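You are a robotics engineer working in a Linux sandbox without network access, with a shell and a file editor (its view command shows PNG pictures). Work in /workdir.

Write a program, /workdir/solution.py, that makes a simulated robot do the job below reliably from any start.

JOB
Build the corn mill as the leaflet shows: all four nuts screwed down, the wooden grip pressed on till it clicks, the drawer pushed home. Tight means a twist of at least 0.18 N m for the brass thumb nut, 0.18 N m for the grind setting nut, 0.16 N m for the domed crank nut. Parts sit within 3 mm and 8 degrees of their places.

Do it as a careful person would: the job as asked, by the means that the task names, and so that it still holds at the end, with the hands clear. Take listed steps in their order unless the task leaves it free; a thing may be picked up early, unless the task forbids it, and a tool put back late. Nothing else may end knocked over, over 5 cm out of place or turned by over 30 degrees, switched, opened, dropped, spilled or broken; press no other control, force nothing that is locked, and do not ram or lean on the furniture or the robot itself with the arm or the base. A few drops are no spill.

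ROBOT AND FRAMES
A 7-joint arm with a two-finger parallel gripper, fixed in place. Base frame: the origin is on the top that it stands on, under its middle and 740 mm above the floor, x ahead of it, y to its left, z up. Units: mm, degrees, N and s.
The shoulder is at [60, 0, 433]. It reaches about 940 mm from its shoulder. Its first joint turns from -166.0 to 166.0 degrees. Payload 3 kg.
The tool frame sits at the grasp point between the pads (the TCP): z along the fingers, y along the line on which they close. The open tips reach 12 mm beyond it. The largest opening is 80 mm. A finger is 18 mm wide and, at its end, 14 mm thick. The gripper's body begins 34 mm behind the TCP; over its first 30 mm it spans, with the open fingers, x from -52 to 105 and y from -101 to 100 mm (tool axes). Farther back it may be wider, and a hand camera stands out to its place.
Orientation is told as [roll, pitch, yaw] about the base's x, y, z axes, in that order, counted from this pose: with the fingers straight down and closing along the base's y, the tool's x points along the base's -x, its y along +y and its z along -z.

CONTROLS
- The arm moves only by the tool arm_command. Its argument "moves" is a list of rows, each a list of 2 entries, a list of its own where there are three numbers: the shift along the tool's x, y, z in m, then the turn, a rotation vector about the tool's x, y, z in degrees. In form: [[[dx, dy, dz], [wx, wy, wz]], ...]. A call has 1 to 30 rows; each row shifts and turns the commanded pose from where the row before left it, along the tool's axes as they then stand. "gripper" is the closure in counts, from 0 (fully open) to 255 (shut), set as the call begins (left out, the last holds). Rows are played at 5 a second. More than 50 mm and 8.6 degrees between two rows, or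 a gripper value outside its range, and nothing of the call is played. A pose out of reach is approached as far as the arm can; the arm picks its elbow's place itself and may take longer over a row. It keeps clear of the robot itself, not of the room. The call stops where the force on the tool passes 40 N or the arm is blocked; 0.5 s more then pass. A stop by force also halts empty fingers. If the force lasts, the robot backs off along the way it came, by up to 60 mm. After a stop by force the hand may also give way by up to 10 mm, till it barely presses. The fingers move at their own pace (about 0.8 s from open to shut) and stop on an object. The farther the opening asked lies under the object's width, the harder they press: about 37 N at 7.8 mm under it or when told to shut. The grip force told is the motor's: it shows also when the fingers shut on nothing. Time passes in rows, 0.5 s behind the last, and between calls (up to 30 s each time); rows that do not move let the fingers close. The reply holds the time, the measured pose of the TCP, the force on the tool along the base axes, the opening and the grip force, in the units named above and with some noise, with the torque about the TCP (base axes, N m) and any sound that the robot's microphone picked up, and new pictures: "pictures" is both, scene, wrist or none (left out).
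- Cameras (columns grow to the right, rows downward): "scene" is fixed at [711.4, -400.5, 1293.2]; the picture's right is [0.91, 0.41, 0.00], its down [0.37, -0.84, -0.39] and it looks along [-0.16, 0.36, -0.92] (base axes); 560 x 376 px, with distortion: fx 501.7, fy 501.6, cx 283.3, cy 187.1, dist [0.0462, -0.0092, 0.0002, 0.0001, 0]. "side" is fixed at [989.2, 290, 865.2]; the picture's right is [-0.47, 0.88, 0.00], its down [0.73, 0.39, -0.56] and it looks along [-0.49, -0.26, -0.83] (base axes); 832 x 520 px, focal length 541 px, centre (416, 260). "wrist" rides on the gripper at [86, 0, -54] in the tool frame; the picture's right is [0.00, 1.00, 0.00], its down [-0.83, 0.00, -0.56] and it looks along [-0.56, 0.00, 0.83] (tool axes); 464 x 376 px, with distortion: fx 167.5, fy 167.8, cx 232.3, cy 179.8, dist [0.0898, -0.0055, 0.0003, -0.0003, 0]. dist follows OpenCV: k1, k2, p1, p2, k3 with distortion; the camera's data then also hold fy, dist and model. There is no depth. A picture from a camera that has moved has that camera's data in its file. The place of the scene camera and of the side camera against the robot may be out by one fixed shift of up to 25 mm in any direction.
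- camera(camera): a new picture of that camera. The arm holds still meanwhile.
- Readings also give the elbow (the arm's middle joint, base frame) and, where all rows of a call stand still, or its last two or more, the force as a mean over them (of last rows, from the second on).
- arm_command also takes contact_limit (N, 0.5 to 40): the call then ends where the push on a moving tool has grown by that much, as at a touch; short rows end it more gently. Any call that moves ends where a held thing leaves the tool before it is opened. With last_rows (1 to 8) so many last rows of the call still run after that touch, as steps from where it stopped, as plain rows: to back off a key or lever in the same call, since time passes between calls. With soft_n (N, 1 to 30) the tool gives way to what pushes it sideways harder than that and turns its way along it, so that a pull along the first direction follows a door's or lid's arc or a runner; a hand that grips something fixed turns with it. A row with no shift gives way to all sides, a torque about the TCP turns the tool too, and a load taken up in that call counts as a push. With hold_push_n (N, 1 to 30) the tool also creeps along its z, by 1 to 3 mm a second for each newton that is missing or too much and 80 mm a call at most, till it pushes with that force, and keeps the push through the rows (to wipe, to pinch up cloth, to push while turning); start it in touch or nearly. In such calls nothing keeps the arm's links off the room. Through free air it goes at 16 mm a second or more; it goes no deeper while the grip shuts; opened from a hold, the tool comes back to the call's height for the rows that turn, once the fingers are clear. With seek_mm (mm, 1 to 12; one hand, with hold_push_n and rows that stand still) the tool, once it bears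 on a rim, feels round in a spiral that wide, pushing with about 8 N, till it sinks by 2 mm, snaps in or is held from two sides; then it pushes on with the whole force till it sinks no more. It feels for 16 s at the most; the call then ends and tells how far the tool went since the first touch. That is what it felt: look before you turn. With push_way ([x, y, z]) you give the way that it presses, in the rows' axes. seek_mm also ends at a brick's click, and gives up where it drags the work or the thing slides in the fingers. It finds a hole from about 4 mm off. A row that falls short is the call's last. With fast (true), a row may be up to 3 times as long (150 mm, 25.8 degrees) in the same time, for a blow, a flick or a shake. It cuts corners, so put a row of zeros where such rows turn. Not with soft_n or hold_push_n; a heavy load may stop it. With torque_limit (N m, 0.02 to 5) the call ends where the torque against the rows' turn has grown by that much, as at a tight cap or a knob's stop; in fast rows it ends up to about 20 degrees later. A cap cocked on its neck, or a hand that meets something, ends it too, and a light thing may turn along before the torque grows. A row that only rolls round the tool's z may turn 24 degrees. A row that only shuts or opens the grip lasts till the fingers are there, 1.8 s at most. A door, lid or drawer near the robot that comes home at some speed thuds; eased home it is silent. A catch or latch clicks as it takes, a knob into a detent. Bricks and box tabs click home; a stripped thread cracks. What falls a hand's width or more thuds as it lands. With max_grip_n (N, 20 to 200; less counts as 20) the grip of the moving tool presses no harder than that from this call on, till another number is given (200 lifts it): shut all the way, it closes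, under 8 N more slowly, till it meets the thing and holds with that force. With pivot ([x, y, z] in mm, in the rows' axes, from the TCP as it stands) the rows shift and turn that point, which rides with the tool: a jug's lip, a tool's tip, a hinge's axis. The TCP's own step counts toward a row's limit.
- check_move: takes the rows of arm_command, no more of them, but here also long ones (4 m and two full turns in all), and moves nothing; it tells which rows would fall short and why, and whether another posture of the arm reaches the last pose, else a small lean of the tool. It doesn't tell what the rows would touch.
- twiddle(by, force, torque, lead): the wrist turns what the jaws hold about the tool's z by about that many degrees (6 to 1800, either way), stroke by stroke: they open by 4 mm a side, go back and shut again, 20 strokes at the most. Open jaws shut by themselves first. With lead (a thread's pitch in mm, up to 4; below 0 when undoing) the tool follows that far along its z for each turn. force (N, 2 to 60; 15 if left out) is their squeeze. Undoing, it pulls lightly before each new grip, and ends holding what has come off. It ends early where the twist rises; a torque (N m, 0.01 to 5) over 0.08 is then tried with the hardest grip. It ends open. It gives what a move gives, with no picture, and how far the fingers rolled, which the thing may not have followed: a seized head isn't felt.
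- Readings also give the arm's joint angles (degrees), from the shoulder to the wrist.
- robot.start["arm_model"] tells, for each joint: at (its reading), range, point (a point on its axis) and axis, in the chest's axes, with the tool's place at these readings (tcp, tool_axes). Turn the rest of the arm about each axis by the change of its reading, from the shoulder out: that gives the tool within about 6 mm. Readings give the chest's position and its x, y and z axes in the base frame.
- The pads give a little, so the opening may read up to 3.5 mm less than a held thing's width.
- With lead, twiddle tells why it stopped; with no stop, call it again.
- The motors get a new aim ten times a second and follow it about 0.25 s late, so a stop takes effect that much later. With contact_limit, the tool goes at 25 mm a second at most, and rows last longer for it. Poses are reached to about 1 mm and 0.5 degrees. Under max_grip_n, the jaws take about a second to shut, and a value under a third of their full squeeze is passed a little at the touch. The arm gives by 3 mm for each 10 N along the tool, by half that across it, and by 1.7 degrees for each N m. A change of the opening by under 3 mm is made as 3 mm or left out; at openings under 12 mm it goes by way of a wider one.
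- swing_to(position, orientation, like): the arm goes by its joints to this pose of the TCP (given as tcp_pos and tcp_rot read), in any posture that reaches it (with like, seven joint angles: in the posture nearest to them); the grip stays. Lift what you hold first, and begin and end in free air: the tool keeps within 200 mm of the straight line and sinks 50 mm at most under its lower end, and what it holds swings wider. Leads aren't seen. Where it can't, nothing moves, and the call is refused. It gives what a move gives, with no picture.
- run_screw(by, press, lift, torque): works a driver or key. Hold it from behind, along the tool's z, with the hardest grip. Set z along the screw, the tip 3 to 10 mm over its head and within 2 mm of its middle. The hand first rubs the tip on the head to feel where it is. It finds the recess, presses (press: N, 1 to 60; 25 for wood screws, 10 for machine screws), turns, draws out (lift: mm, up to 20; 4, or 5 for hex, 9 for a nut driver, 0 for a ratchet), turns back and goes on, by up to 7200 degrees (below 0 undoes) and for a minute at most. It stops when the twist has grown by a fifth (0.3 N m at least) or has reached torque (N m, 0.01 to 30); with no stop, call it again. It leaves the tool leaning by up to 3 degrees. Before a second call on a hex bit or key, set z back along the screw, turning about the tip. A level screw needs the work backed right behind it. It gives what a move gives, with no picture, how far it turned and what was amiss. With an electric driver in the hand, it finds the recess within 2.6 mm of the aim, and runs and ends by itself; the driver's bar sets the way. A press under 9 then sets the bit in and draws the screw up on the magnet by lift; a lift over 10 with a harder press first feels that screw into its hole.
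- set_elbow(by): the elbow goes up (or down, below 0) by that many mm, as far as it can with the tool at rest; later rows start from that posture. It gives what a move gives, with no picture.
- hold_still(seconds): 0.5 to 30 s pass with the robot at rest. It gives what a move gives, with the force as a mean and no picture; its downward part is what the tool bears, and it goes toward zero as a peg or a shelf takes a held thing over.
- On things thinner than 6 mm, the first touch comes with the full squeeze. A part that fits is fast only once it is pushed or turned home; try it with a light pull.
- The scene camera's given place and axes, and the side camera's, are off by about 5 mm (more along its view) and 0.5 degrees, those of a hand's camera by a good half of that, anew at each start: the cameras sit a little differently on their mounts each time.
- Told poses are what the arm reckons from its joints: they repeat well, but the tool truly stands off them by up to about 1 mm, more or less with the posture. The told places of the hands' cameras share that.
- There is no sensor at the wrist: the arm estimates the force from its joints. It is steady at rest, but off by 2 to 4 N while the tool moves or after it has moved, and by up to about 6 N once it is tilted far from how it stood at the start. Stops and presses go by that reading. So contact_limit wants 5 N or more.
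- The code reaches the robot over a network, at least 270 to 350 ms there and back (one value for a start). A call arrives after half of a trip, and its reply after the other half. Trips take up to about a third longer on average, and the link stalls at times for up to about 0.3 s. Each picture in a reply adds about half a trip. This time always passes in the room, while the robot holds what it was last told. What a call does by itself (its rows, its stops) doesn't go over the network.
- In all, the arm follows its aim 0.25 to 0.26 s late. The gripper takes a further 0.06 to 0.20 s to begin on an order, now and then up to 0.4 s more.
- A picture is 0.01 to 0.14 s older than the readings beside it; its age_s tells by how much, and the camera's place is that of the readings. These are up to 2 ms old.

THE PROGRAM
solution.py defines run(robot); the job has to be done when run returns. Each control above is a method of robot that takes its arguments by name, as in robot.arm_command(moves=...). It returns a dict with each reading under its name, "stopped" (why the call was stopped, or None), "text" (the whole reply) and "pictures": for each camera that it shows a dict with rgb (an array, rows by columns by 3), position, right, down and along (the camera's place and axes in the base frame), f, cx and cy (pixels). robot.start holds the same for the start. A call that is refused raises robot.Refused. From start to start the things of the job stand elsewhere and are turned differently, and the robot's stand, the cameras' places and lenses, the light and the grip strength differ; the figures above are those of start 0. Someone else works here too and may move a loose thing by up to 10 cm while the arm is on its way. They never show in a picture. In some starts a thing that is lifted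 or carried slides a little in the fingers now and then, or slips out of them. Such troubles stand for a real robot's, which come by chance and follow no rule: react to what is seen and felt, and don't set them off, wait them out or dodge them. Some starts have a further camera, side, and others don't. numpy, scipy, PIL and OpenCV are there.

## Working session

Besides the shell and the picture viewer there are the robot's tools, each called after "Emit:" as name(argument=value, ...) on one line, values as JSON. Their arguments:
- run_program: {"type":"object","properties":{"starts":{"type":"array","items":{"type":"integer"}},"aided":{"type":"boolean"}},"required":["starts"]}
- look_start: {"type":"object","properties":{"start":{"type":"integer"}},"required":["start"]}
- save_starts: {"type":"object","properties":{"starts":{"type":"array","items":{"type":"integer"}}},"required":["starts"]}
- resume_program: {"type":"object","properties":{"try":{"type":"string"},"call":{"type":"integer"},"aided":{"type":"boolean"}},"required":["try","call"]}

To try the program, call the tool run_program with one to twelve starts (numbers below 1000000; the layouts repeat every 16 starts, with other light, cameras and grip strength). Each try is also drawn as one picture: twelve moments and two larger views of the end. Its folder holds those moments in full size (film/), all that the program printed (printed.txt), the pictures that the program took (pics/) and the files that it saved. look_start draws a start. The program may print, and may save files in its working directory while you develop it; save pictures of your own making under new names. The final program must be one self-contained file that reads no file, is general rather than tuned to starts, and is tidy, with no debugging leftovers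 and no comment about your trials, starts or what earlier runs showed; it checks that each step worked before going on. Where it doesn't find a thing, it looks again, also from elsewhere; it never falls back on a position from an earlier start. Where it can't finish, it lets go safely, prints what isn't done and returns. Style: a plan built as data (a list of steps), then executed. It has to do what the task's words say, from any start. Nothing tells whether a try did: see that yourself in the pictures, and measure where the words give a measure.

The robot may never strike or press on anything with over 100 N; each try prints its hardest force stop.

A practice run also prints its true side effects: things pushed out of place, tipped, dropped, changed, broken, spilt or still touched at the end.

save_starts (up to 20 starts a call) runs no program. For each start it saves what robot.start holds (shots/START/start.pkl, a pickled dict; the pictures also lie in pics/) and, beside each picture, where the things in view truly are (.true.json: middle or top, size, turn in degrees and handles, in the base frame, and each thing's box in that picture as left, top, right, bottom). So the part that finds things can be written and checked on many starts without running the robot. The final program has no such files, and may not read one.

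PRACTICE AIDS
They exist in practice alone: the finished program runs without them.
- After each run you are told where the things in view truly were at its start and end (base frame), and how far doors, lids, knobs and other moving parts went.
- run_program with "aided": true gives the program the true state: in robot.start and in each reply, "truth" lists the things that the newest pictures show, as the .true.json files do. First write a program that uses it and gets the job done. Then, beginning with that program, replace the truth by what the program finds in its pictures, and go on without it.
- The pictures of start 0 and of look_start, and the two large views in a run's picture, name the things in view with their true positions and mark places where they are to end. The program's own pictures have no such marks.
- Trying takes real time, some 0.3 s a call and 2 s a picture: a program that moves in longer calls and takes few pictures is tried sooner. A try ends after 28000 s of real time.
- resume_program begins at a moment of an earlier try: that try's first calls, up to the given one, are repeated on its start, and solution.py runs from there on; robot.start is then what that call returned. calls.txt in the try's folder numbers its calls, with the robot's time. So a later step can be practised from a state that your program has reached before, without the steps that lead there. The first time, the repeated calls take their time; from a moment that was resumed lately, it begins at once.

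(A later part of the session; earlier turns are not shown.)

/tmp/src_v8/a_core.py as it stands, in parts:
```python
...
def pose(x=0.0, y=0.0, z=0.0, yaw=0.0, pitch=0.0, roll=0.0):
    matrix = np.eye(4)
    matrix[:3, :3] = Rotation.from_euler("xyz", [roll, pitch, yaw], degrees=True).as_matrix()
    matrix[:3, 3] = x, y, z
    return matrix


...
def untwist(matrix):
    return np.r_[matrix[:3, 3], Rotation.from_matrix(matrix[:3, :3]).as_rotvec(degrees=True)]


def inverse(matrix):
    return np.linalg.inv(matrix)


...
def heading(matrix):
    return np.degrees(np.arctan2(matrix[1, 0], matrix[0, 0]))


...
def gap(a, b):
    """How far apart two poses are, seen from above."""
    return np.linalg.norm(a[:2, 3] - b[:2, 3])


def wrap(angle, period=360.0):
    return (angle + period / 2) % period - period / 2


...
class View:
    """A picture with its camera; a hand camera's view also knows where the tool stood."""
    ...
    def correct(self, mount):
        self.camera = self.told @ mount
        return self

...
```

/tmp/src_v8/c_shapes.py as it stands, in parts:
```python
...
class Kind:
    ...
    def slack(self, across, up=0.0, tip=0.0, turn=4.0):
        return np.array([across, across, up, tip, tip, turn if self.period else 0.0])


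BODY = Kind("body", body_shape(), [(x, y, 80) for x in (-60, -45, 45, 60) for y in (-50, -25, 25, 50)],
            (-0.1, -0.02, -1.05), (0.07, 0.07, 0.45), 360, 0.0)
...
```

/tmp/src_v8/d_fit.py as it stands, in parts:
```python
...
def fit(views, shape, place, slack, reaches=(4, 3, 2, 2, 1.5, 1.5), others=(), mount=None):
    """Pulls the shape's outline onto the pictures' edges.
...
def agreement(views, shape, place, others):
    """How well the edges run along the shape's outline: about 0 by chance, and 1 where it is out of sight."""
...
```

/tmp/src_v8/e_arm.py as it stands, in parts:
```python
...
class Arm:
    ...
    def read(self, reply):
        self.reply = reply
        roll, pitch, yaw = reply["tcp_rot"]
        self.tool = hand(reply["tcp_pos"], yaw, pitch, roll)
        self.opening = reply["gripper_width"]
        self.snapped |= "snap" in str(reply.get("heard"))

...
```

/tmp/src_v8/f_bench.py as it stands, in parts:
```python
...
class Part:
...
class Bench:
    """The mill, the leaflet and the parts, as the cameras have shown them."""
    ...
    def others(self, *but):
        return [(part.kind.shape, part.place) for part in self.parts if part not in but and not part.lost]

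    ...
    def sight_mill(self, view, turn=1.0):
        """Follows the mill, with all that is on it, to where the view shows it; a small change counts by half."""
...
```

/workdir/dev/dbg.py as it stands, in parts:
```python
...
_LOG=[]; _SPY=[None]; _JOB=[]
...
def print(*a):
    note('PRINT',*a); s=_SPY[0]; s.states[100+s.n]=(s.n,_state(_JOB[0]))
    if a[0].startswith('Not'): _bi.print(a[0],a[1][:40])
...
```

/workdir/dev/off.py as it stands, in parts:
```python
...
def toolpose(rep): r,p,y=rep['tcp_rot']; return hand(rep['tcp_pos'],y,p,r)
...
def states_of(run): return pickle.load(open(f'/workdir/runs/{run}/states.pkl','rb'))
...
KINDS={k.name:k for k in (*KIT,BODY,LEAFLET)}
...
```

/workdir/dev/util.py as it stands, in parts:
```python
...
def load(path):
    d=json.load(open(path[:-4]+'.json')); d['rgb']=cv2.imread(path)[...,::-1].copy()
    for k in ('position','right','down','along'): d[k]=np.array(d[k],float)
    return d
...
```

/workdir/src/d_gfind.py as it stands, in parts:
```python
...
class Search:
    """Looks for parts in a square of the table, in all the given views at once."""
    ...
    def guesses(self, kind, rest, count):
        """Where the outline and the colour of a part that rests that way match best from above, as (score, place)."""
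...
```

```bash
cd /workdir && cat dev/off.py; sed -n '/^class View/,/^def /p' src/a_core.py | head -90; cat src/d_fit.py; python3 - <<'E'
import glob,re,collections,numpy as np
S=collections.defaultdict(list)
for f in glob.glob('/workdir/runs/02[023]_*/log.txt'):
    step=None; held=False
    for l in open(f):
        if l.startswith('=='): step=int(l.split()[1])
        if l.startswith('in hand'): held=True
        elif l.startswith('sight mill'): S[step,held].append(float(l.split()[2])); held=False
for k in sorted(S): print(k,len(S[k]),np.percentile(S[k],[0,10,50,100]).round(2),end=' | ')
E
```

```text
import sys,glob,time,json,pickle; sys.path.insert(0,'/workdir/dev')
import cv2,numpy as np
exec(''.join(open(f).read() for f in sorted(glob.glob('/workdir/src/*.py')))+open('/workdir/dev/dbg.py').read())
import builtins; print=builtins.print
from util import stack,overlay
def toolpose(rep): r,p,y=rep['tcp_rot']; return hand(rep['tcp_pos'],y,p,r)
def views_of(run,want=None):
    L=pickle.load(open(f'/workdir/runs/{run}/log.pkl','rb')); out=[]; last=None
    for i,(t,r) in enumerate(L):
        if 'tcp_pos' in r: last=r
        if r.get('pictures') and 'wrist' in r['pictures'] and last and t!='start' and (want is None or want(i,t)): v=View(r['pictures']['wrist'],toolpose(last),last['gripper_width']); v.tag=t; v.i=i; v.truth=r.get('truth'); out.append(v)
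    return out
def states_of(run): return pickle.load(open(f'/workdir/runs/{run}/states.pkl','rb'))
def true_things(s):
    T={}
    for f in glob.glob(f'/workdir/shots/{s}/pics/*.true.json'):
        for t in json.load(open(f))['things']: T[(t['name'],tuple(t['centre']))]=dict(t,n=0)
    return list(T.values())
KINDS={k.name:k for k in (*KIT,BODY,LEAFLET)}
STARTS=[0,1,2,3,5,7,9,10,11,12,14,15]
def flush():
    print('\n'.join(_LOG)); _LOG.clear()
class View:
    """A picture with its camera; a hand camera's view also knows where the tool stood."""

    def __init__(self, picture, tool=None, opening=None):
        self.rgb = np.asarray(picture["rgb"])
        self.image = cv2.GaussianBlur(self.rgb.astype(np.float32), (0, 0), 0.6)
        axes = np.array([picture["right"], picture["down"], picture["along"]], float).T
        self.told = np.eye(4)
        self.told[:3, :3] = Rotation.from_matrix(axes).as_matrix()
        self.told[:3, 3] = picture["position"]
        self.focal = np.array([picture["f"], picture.get("fy", picture["f"])])
        self.centre = np.array([picture["cx"], picture["cy"]])
        self.dist = np.array(picture.get("dist", np.zeros(5)), float)
        self.tool, self.opening = tool, opening
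        self.camera = self.told
        self.depth = np.full(self.rgb.shape[:2], FAR)
        self.change = np.zeros(self.rgb.shape[:2], np.float32)
        darkest = self.image.min(axis=2)
        white = self.image[darkest >= np.percentile(darkest, 85)].mean(axis=0)
        self.tint = np.float32(np.log((self.image + 10) / (white + 10)) @ [[1, 0, 0], [-1, -1, 1], [0, 1, 0]])

    @property
    def logs(self):
        return np.log(self.image + 25)

    @cached_property
    def calm(self):
        """Near 1 where the picture is plain, near 0 on edges."""
        return 1 - np.abs(edge_field(self.logs))

    def compare(self, earlier):
        """Notes how much each pixel has changed (0 to 1) since an earlier view from the same place."""
        now, before = self.logs, earlier.logs
        now -= np.median(now - before, axis=(0, 1))
        beyond = np.maximum(now - cv2.dilate(before, None), cv2.erode(before, None) - now).clip(0).sum(axis=2)
        self.change = np.where(earlier.depth < FAR, 0.25, beyond ** 2 / (beyond ** 2 + 0.3 ** 2)).astype(np.float32)
        return self

    def correct(self, mount):
        self.camera = self.told @ mount
        return self

    def pixels(self, local):
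        """The pixels of points given in the camera's own axes."""
        depth = np.maximum(local[..., 2], 1.0)
        x, y = np.clip(local[..., 0] / depth, -2, 2), np.clip(local[..., 1] / depth, -2, 2)
        k1, k2, p1, p2, k3 = self.dist
        r2 = x * x + y * y
        gain = 1 + r2 * (k1 + r2 * (k2 + r2 * k3))
        bent = np.stack([x * gain + 2 * p1 * x * y + p2 * (r2 + 2 * x * x),
                         y * gain + p1 * (r2 + 2 * y * y) + 2 * p2 * x * y], axis=-1)
        return bent * self.focal + self.centre

    def project(self, points):
        return self.pixels(apply(inverse(self.camera), points))

    def inside(self, pixels, border=3):
        height, width = self.rgb.shape[:2]
        return ((pixels >= border) & (pixels <= (width - 1 - border, height - 1 - border))).all(axis=-1)

    def sample(self, pixels, image=None):
        pixels = pixels.astype(np.float32)
        return cv2.remap(self.image if image is None else image, pixels[..., 0], pixels[..., 1],
                         cv2.INTER_CUBIC, borderMode=cv2.BORDER_REPLICATE)

    def covers(self, others):
        """The things that may stand in the line of sight: the given ones, and the hand."""
        hand_parts = () if self.tool is None else (PALM_COVER, fingers(round(self.opening)))
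        return [*others, *((shape, self.tool) for shape in hand_parts)]

    def mask(self, others=()):
        """Notes how deep each pixel sees before it meets the hand or one of the others."""
        height, width = self.rgb.shape[:2]
        pixels = np.dstack(np.meshgrid(np.arange(2.0, width, 4), np.arange(2.0, height, 4)))
        rays = cv2.undistortPoints(((pixels - self.centre) / self.focal).reshape(-1, 1, 2), np.eye(3), self.dist)
        far = apply(self.camera, FAR * np.c_[rays[:, 0], np.ones(len(rays))])
        cut = np.zeros(len(far))
        for other, there in self.covers(others):
            back = inverse(there)
            cut = np.maximum(cut, other.cuts(apply(back, far), apply(back, self.camera[:3, 3]), 2.0))
        cut = cv2.resize(cut.reshape(pixels.shape[:2]), (width, height), interpolation=cv2.INTER_NEAREST)
        self.depth = FAR * (1 - cv2.dilate(cut, np.ones((5, 5))))
        return self

    def cells(self, local):
        """The rows and columns of points given in the camera's axes, and which of them are in plain sight."""
        pixels = self.pixels(local)
        inside = self.inside(pixels)
        columns, rows = np.moveaxis(pixels * inside[..., None] + 0.5, -1, 0).astype(int)
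        return rows, columns, inside & (local[..., 2] > 30) & (local[..., 2] < self.depth[rows, columns] + 6)


# ---------------------------------------------------------------- fitting outlines to pictures

def fit(views, shape, place, slack, reaches=(4, 3, 2, 2, 1.5, 1.5), others=(), mount=None):
    """Pulls the shape's outline onto the pictures' edges.

    slack gives, for the shape's three shifts and three turns, how far each may be off (0 holds it).
    With a mount, the hand camera's seat is fitted too. Returns the place, the share of the outline
    that lies on edges, and the mount."""
    slack = np.r_[slack, np.zeros(6) if mount is None else (4, 4, 4, 0.6, 0.6, 0.6)]
    free = np.flatnonzero(slack)
    nudges = [twist(np.eye(6)[index % 6] * 1e-3) for index in free]
    start, moved, support = (place, mount), np.zeros(12), 0.0
    for reach in reaches:
        slopes, offsets, clarity = [], [], []
        for view in views:
            if mount is not None:
                view.correct(mount)
            points, pixels, normals = view.outline(shape, place, others)
            if len(points) < 8:
                continue
            seen = inverse(view.camera) @ place
            shifted = [seen @ nudge if index < 6 else inverse(nudge) @ seen for index, nudge in zip(free, nudges)]
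            slopes.append(np.array([((view.pixels(apply(matrix, points)) - pixels) * normals).sum(axis=1) * 1e3
                                    for matrix in shifted]).T)
            offset, clear = view.find_edges(pixels, normals, reach)
            offsets.append(offset)
            clarity.append(clear)
        if not slopes:
            return place, 0.0, mount
        slopes, offsets, clarity = np.vstack(slopes), np.hstack(offsets), np.hstack(clarity)
        step, stiffness = np.zeros(len(free)), 1.0 / slack[free] ** 2
        for _ in range(5):
            weight = clarity / (1 + ((offsets - slopes @ step) / (0.35 * reach)) ** 2) ** 2
            step = np.linalg.solve(slopes.T @ (slopes * weight[:, None]) + np.diag(stiffness),
                                   slopes.T @ (weight * offsets) - stiffness * moved[free])
        moved[free] += step
        place = start[0] @ twist(moved[:6])
        mount = None if mount is None else start[1] @ twist(moved[6:])
        support = float(np.mean(clarity * (np.abs(offsets - slopes @ step) < 0.8)))
    return place, support, mount


def agreement(views, shape, place, others):
    """How well the edges run along the shape's outline: about 0 by chance, and 1 where it is out of sight."""
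    cosines = []
    for view in views:
        _, pixels, normals = view.outline(shape, place, others)
        columns, rows = np.int32(pixels.round()).T
        cosines.extend((edge_field(view.logs, 0.06, 1.0)[rows, columns] * (normals @ (1, -1j)) ** 2).real)
    return float(np.mean(cosines)) if len(cosines) > 20 else 1.0


def hunt(views, shape, starts, slack, others=(), rounds=3):
    """The best fit from the starts, begun anew close by for as long as that betters it, as (support, place)."""
    best = -1.0, None
    for _ in range(rounds + 1):
        place, support, _ = max((fit(views, shape, start, slack, others=others) for start in starts),
                                key=lambda result: result[1])
        if support < best[0] + 0.015:
            break
        best = support, place
        starts = [place @ twist(sign * step) for step in np.diag(slack) if step.any() for sign in (-1, 1)]
    return best


def hunt_along(views, shape, place, direction, slack, others=()):
    """The best fit at the place or, where that is clearly better, some way off it in that direction."""
    there = hunt(views, shape, [place], slack, others)
    beyond = hunt(views, shape, [pose(*direction * way) @ place for way in (4, 8, 12, 16)], slack, others)
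    return there if there[0] + 0.07 > beyond[0] else beyond
(1, False) 18 [0.32 0.33 0.56 0.73] | (1, True) 88 [0.   0.26 0.58 0.95] | (2, False) 34 [0.6  0.63 0.7  0.78] | (3, False) 47 [0.46 0.53 0.61 0.75] | (3, True) 33 [0.47 0.5  0.59 0.7 ] | (4, False) 47 [0.41 0.49 0.55 0.69] | (4, True) 34 [0.47 0.56 0.66 0.88] | (5, False) 34 [0.55 0.55 0.65 0.77] | (5, True) 32 [0.52 0.54 0.64 0.76] | (6, False) 45 [0.35 0.48 0.59 0.72] | (6, True) 86 [0.4  0.42 0.58 0.84] | (7, False) 38 [0.5  0.51 0.57 0.72] | (7, True) 32 [0.3  0.36 0.44 0.65] | (8, False) 40 [0.39 0.49 0.58 0.7 ] | (9, False) 57 [0.41 0.48 0.6  0.85] | (9, True) 32 [0.31 0.37 0.56 0.74] | (10, False) 34 [0.41 0.45 0.55 0.7 ] | (11, False) 30 [0.39 0.43 0.58 0.76] | (11, True) 26 [0.48 0.5  0.6  0.77] | (12, False) 36 [0.36 0.4  0.5  0.8 ] | (13, False) 36 [0.31 0.38 0.48 0.66] | (13, True) 24 [0.42 0.52 0.62 0.84] | (14, False) 26 [0.38 0.42 0.55 0.71] | (14, True) 24 [0.5  0.53 0.62 0.76] | (15, False) 33 [0.29 0.37 0.5  0.82] | (16, False) 48 [0.3  0.37 0.49 0.66] | (17, False) 32 [0.38 0.43 0.57 0.67] | (17, True) 23 [0.41 0.43 0.56 0.79] | (18, False) 23 [0.44 0.55 0.62 0.72] | 
```

```bash
cd /workdir && cat src/d_gfind.py | sed -n 1,140p
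```

```text
# ---------------------------------------------------------------- searching pictures for a part

def likeness(kind, tint):
    return 1 / (1 + (((tint - kind.tint) / kind.tint_spread) ** 2).sum(axis=-1) / 6) ** 2


def probed(view, kind, place, image):
    """The image's values on the part, where the view shows it."""
    pixels, seen = view.sees(apply(place, [kind.probes]))
    return view.sample(pixels, image)[seen]


def showing(views, kind, place):
    """The views that show the part, the nearest first."""
    views = [view for view in views if view.sees(apply(place, kind.probes))[1].mean() > 0.5]
    return sorted(views, key=lambda view: view.distance(place))


def colour_match(views, kind, place):
    tints = [np.median(probed(view, kind, place, view.tint), axis=0) for view in showing(views, kind, place)]
    return float(likeness(kind, np.median(tints, axis=0))) if tints else 0.0


def newness(views, kind, place):
    changes = [probed(view, kind, place, view.change).mean() for view in showing(views, kind, place)]
    return float(np.sum(changes) / (len(changes) + 0.5))


def standing_out(views, kind, place):
    """How free of edges the pictures are just round the part's outline (0 to 1)."""
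    calm = []
    for view in views:
        local = apply(inverse(view.camera) @ place, kind.shape.corners)
        outline = cv2.convexHull(np.int32(view.pixels(local).round()))
        inner, outer = (cv2.polylines(cv2.fillConvexPoly(np.zeros(view.depth.shape, np.uint8), outline, 1),
                                      [outline], True, 1, width) for width in (4, 10))
        calm.extend(view.calm[(outer > inner) & (view.depth > local[:, 2].min())])
    return float(np.mean(calm)) if calm else 0.0


def best_first(pairs):
    return sorted(pairs, key=lambda pair: -pair[0])


class Search:
    """Looks for parts in a square of the table, in all the given views at once."""

    def __init__(self, views, middle, half, cell=2.0, others=()):
        self.views, self.cell, self.others, self.layers = [view.mask(others) for view in views], cell, others, {}
        self.steps = cell * np.arange(fft.next_fast_len(int(2 * half / cell)))
        self.corner = np.array(middle[:2], float) - self.steps[-1] / 2
        x, y = np.meshgrid(*(2 * [np.linspace(-1, 1, len(self.steps))]))
        self.odds = np.clip(3.7 - 3 * np.hypot(x, y), 0, 1)
        relief = np.zeros(self.odds.shape)
        for shape, place in others:
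            points = apply(place, shape.cloud)
            np.maximum.at(relief, self.cell_of(points), points[:, 2])
        self.relief = cv2.dilate(relief, np.ones((2 * int(6 / cell) + 1,) * 2))

    def cell_of(self, points):
        cells = np.round((points[..., :2] - self.corner) / self.cell).astype(int)
        return tuple(np.clip(cells, 0, len(self.steps) - 1).T[::-1])

    def layer(self, height):
        """The views laid onto a level plane: the edges' doubled angles (as a spectrum), the tints and the change."""
        if height not in self.layers:
            x, y = np.meshgrid(self.corner[0] + self.steps, self.corner[1] + self.steps)
            grid = np.dstack([x, y, 0 * x + height])
            edges, tints, change, weights = 0j * x, 0 * grid, 0 * x, 0 * x + 1e-9
            for view in self.views:
                local, (pixels, seen) = apply(inverse(view.camera), grid), view.sees(grid)
                fineness = np.minimum(view.focal[0] / np.maximum(local[..., 2], 1), 1.0)
                steepness = np.clip((view.camera[2, 3] - height) / np.linalg.norm(local, axis=2), 0, 1)
                weight = seen * (fineness * steepness) ** 2
                edges += weight * edge_field(view.sample(pixels, view.logs))
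                tints += weight[..., None] * view.sample(pixels, view.tint)
                change += weight * view.sample(pixels, view.change)
                weights += weight
            self.layers[height] = (fft.fft2(np.complex64(edges / (weights + 0.03))),
                                   np.float32(tints / weights[..., None]), np.float32(change / (weights + 0.03)))
        return self.layers[height]

    def pattern(self, places, values):
        image = np.zeros((len(self.steps),) * 2, np.complex64)
        cells = places / self.cell
        np.add.at(image, (np.round(cells.imag).astype(int), np.round(cells.real).astype(int)), values)
        return np.conj(fft.fft2(image))

    def peaks(self, scores, count):
        rows, columns = np.nonzero((scores == cv2.dilate(scores, np.ones((5, 5)))) & (scores > 0))
        best = np.argsort(-scores[rows, columns])[:count]
        return zip(scores[rows, columns][best], self.corner + self.steps[np.c_[columns, rows][best]])

    def guesses(self, kind, rest, count):
        """Where the outline and the colour of a part that rests that way match best from above, as (score, place)."""
        eye = apply(inverse(rest), FAR * UP)
        points, tangents = kind.shape.edges(eye)
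        keep = (np.abs(tangents @ rest[2, :3]) < 0.5) & ~kind.shape.hides(points, eye, -1.0)
        points, tangents, probes = apply(rest, points[keep]), tangents[keep] @ rest[:3, :3].T, apply(rest, kind.probes)
        places, normals, levels = points[:, :2] @ (1, 1j), tangents[:, :2] @ (1j, -1), 8 * np.round(points[:, 2] / 8)
        _, tints, change = self.layer(8 * np.round(probes[:, 2].mean() / 8))
        colours = fft.fft2(np.float32(likeness(kind, tints) + 1.5 * change))
        odds = self.odds * (np.abs(self.relief - kind.foot(rest)) < 19)
        period = kind.period if abs(rest[2, 2]) > 0.99 else 360
        yaws = np.arange(0, period or 1, np.degrees(min(2.5 * self.cell / np.abs(places).max(), 0.4)))
        peaks, kept = [], []
        for yaw, turn in zip(yaws, np.exp(1j * np.radians(yaws))):
            spectrum = colours * self.pattern(probes[:, :2] @ (1, 1j) * turn, 0.4 / len(probes))
            for level in np.unique(levels):
                mine = levels == level
                spectrum += self.layer(level)[0] * self.pattern(places[mine] * turn,
                                                                (normals[mine] * turn) ** 2 / len(places))
            scores = cv2.GaussianBlur(fft.ifft2(spectrum).real, (0, 0), 0.7) * odds
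            peaks += [(score, (spot, yaw)) for score, spot in self.peaks(scores, count)]
        for score, (spot, yaw) in best_first(peaks):
            if len(kept) < count and all(np.abs(spot - other).max() > 12 or abs(wrap(yaw - turn, period or 360)) >= 40
                                         for other, turn in kept):
                kept.append((spot, yaw))
                yield score, pose(*spot, 0, yaw) @ rest

    def weigh(self, kind, place, slack):
        """Fits a guess to the nearest views that show it; returns its merit and its place."""
        views = showing(self.views, kind, place)[:4]
        if not views:
            return 0.0, place
        scale = max(1.0, views[0].focal[0] / views[0].distance(place))
        place, support, _ = fit(views, kind.shape, place, slack, np.array([4, 3, 2, 1.5]) * scale, self.others)
        looks = (0.3 + 0.7 * colour_match(views, kind, place)) * standing_out(views, kind, place)
        witnesses = (len(views) / min(len(self.views), 4)) ** 0.3
        return support * looks * witnesses * self.odds[self.cell_of(place[:3, 3])], place

    def find(self, kind, count):
        """(merit, place) pairs for a part that stands as it was laid out, the best first."""
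        guesses = self.guesses(kind, pose(z=kind.laid_out), count)
        return best_first(self.weigh(kind, place, kind.slack(6)) for _, place in guesses)

    def find_stray(self, kind, count):
        """(merit, place) pairs for a part that may lie in any way, on the table or on the mill."""
```

```bash
cd /workdir && cat > dev/ms.py <<'E'
# builds dev/ms.pkl: mill sightings (view, held?, state) from run logs
exec(open('/workdir/dev/off.py').read())
import re,random
random.seed(1); out=[]
for d in sorted(glob.glob('/workdir/runs/022_*')):
    run=d.split('/')[-1]; ST=states_of(run); ev=[]; step=None; held=False; cam=None
    for l in open(d+'/log.txt'):
        if l.startswith('=='): step=int(l.split()[1])
        m=re.match(r'#(\d+) cam',l)
        if m: cam=int(m[1]); held=False
        if l.startswith('in hand'): held=True
        elif l.startswith('sight mill') and random.random()<(.5 if held else .25): ev.append((cam,step,held))
    L=pickle.load(open(d+'/log.pkl','rb'))
    for cam,step,held in ev:
        r=L[cam][1]; last=[x for _,x in L[:cam+1] if 'tcp_pos' in x][-1]
        T=[t for t in r.get('truth') or [] if t['name']=='corn mill body']
        if not T: continue
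        true=pose(*T[0]['centre'][:2],0,T[0]['yaw'])@pose(0,5)
        out.append(dict(run=run,cam=cam,step=step,held=held,pic=r['pictures']['wrist'],tool=toolpose(last),opening=last['gripper_width'],state=ST[step][1],true=true,truth=r['truth']))
    del L
pickle.dump(out,open('/workdir/dev/ms.pkl','wb')); print(len(out))
E
cat > dev/t40.py <<'E'
exec(open('/workdir/dev/off.py').read())
import collections
C=pickle.load(open('/workdir/dev/ms.pkl','rb')); rng=np.random.default_rng(0); R=collections.defaultdict(list)
for c in C:
    b=Bench(None); b.mount=c['state']['mount']; b.parts=[Part(KINDS[n],p,f) for n,p,f in c['state']['parts']]; b.mill=b.parts[0]
    if gap(b.mill.place,c['true'])>4: continue
    v=View(c['pic'],c['tool'],c['opening']).correct(b.mount); good=b.mill.place
    p,s0,_=fit([v],BODY.shape,good,BODY.slack(2,turn=0 if c['held'] else 1),others=b.others(b.mill)); a0=agreement([v],BODY.shape,p,b.others(b.mill))
    d=rng.uniform(15,100)*np.exp(1j*rng.uniform(0,6.3)); sh=good@pose(d.real,d.imag,0,rng.uniform(-15,15))@inverse(good)
    for q in b.parts:
        if q.fitted: q.place=sh@q.place
    p,s1,_=fit([v],BODY.shape,b.mill.place,BODY.slack(2,turn=0 if c['held'] else 1),others=b.others(b.mill)); a1=agreement([v],BODY.shape,p,b.others(b.mill))
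    _LOG.clear(); ok=b.sight_mill(v,turn=0 if c['held'] else 1)
    e=untwist(inverse(good)@b.mill.place); R[c['step'],c['held']].append((s0,a0,s1,a1,np.linalg.norm(e[:2]),abs(e[5]),float(bool(ok))))
for k in sorted(R):
    A=np.array(R[k]); f=(A[:,4]<3)&(A[:,5]<2)
    print(k,len(A),'true S%.2f A%.2f'%tuple(A[:,:2].min(0)),'false S%.2f A%.2f'%tuple(A[:,2:4].max(0)),'found',f.sum(),'wrongly ok',int((A[:,6]*~f).sum()))
E
cd dev && python3 ms.py && time python3 t40.py
```

```text
140
(1, True) 13 true S0.10 A0.00 false S0.23 A0.31 found 0 wrongly ok 0
(2, False) 5 true S0.59 A0.61 false S0.25 A0.08 found 5 wrongly ok 0
(3, False) 2 true S0.56 A0.61 false S0.22 A0.01 found 2 wrongly ok 0
(3, True) 6 true S0.50 A0.64 false S0.24 A0.08 found 6 wrongly ok 0
(4, False) 2 true S0.52 A0.58 false S0.20 A0.05 found 2 wrongly ok 0
(4, True) 4 true S0.48 A0.51 false S0.25 A0.14 found 4 wrongly ok 0
(5, False) 5 true S0.53 A0.56 false S0.18 A0.05 found 5 wrongly ok 0
(5, True) 8 true S0.47 A0.49 false S0.19 A0.11 found 8 wrongly ok 0
(6, False) 3 true S0.38 A0.40 false S0.18 A0.08 found 2 wrongly ok 0
(6, True) 20 true S0.27 A0.27 false S0.19 A0.12 found 13 wrongly ok 0
(7, False) 3 true S0.50 A0.55 false S0.21 A0.11 found 1 wrongly ok 0
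(7, True) 6 true S0.37 A0.48 false S0.16 A0.09 found 1 wrongly ok 0
(8, False) 1 true S0.56 A0.62 false S0.18 A-0.04 found 0 wrongly ok 0
(9, False) 2 true S0.48 A0.64 false S0.15 A0.12 found 1 wrongly ok 0
(9, True) 6 true S0.40 A0.52 false S0.22 A0.15 found 1 wrongly ok 0
(10, False) 1 true S0.55 A0.57 false S0.22 A-0.06 found 1 wrongly ok 0
(11, False) 4 true S0.35 A0.40 false S0.19 A0.04 found 2 wrongly ok 0
(11, True) 7 true S0.44 A0.56 false S0.23 A0.28 found 5 wrongly ok 0
(12, False) 3 true S0.42 A0.57 false S0.17 A0.19 found 0 wrongly ok 0
(13, False) 4 true S0.30 A0.42 false S0.17 A0.07 found 0 wrongly ok 0
(13, True) 8 true S0.35 A0.34 false S0.17 A0.10 found 0 wrongly ok 0
(14, False) 3 true S0.50 A0.59 false S0.18 A0.06 found 0 wrongly ok 0
(14, True) 8 true S0.53 A0.68 false S0.20 A0.15 found 6 wrongly ok 0
(15, False) 2 true S0.41 A0.59 false S0.17 A0.10 found 0 wrongly ok 0
(16, False) 4 true S0.36 A0.55 false S0.18 A0.11 found 0 wrongly ok 0
(17, False) 3 true S0.50 A0.63 false S0.19 A0.19 found 2 wrongly ok 0
(17, True) 5 true S0.44 A0.59 false S0.21 A0.31 found 2 wrongly ok 0
(18, False) 2 true S0.49 A0.64 false S0.20 A0.19 found 0 wrongly ok 0
real	2m24.270s
user	2m23.325s
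sys	0m1.039s
```

```bash
cd /workdir && cat > dev/t41.py <<'E'
exec(open('/workdir/dev/off.py').read())
import collections
C=pickle.load(open('/workdir/dev/ms.pkl','rb')); rng=np.random.default_rng(0); R=collections.defaultdict(list)
for c in C:
    b=Bench(None); b.mount=c['state']['mount']; b.parts=[Part(KINDS[n],p,f) for n,p,f in c['state']['parts']]; b.mill=b.parts[0]
    if gap(b.mill.place,c['true'])>4: continue
    v=View(c['pic'],c['tool'],c['opening']).correct(b.mount); good=b.mill.place
    d=rng.uniform(15,100)*np.exp(1j*rng.uniform(0,6.3)); was=good@pose(d.real,d.imag,0,rng.uniform(-15,15))
    G=list(Search([v],was[:2,3],250,3.0).guesses(BODY,np.eye(4),12))
    E=[(gap(p,good),abs(wrap(heading(p)-heading(good),180))) for s,p in G]
    k=next((i for i,e in enumerate(E) if e[0]<8 and e[1]<5),None)
    R[c['step'],c['held']].append(k if k is None else (k,round(E[k][0]),round(E[k][1])))
for k in sorted(R): print(k,str(R[k]).replace(' ',''))
print(BODY.period)
E
cd dev && time python3 t41.py; grep -n "^BODY" -B14 ../src/c_shapes.py | head -60
```

```text
(1, True) [None,None,None,None,None,None,None,None,None,None,None,None,None]
(2, False) [(0,1,0),(0,2,1),(0,1,0),(0,1,0),(0,2,1)]
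(3, False) [(0,2,2),(0,1,1)]
(3, True) [(0,1,0),(0,4,0),(0,3,0),(0,1,0),(0,0,0),(0,1,1)]
(4, False) [(0,1,2),(0,1,0)]
(4, True) [(0,0,0),(0,1,2),(0,2,0),(0,1,0)]
(5, False) [(0,1,0),(0,2,1),(0,0,0),(0,1,0),(0,1,1)]
(5, True) [(0,1,1),(0,2,0),(0,2,1),(0,0,0),(0,3,0),(0,2,0),(0,2,0),(0,1,1)]
(6, False) [(0,1,0),(0,1,0),(0,1,1)]
(6, True) [(0,6,2),(0,3,2),(0,3,0),(0,2,0),(0,2,1),(2,3,1),(0,4,1),(0,2,2),(0,3,1),(0,3,1),(0,4,2),(0,4,1),(0,1,1),(0,3,1),(0,2,0),(0,5,4),(0,0,0),(0,4,0),(0,0,1),(0,5,1)]
(7, False) [(0,1,1),(3,2,1),(2,3,2)]
(7, True) [(0,6,0),(2,7,1),(6,8,2),(7,5,1),None,(0,5,0)]
(8, False) [(2,3,1)]
(9, False) [(0,0,1),(0,1,0)]
(9, True) [(0,1,0),(3,7,1),None,(0,4,3),(2,8,0),None]
(10, False) [(3,2,0)]
(11, False) [(0,2,1),(0,2,1),(4,1,0),(0,2,0)]
(11, True) [(0,3,1),(0,3,1),(0,2,2),(0,2,0),(0,2,1),(0,5,4),(0,2,0)]
(12, False) [(0,3,1),(0,0,0),(0,1,0)]
(13, False) [None,None,(4,1,0),None]
(13, True) [None,None,None,None,None,None,None,None]
(14, False) [(1,2,1),(0,2,1),(1,3,1)]
(14, True) [(0,5,1),(0,2,0),(0,1,1),(0,1,1),(0,2,1),(0,1,0),(0,3,0),(0,3,2)]
(15, False) [(6,0,1),(9,1,1)]
(16, False) [None,(9,4,1),(5,2,1),None]
(17, False) [(0,2,1),(0,4,2),(0,2,1)]
(17, True) [None,(0,4,2),(0,4,2),None,None]
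(18, False) [(0,0,1),(0,2,0)]
360
123-        return pose(z=floor - self.foot(turned)) @ turned
124-
125-    def upright(self, place, floor):
126-        """The pose in which it would stand on that floor, with its middle over the same spot."""
127-        return pose(*apply(place, self.middle)[:2], floor, heading(place)) @ pose(*-self.middle[:2])
128-
129-    def face_up(self, place):
130-        flipped = place @ pose(*self.middle, pitch=180) @ pose(*-self.middle)
131-        return flipped if self.two_faced and lean(place) > 90 else place
132-
133-    def slack(self, across, up=0.0, tip=0.0, turn=4.0):
134-        return np.array([across, across, up, tip, tip, turn if self.period else 0.0])
135-
136-
137:BODY = Kind("body", body_shape(), [(x, y, 80) for x in (-60, -45, 45, 60) for y in (-50, -25, 25, 50)],
real	0m51.795s
user	0m51.047s
sys	0m0.736s
```

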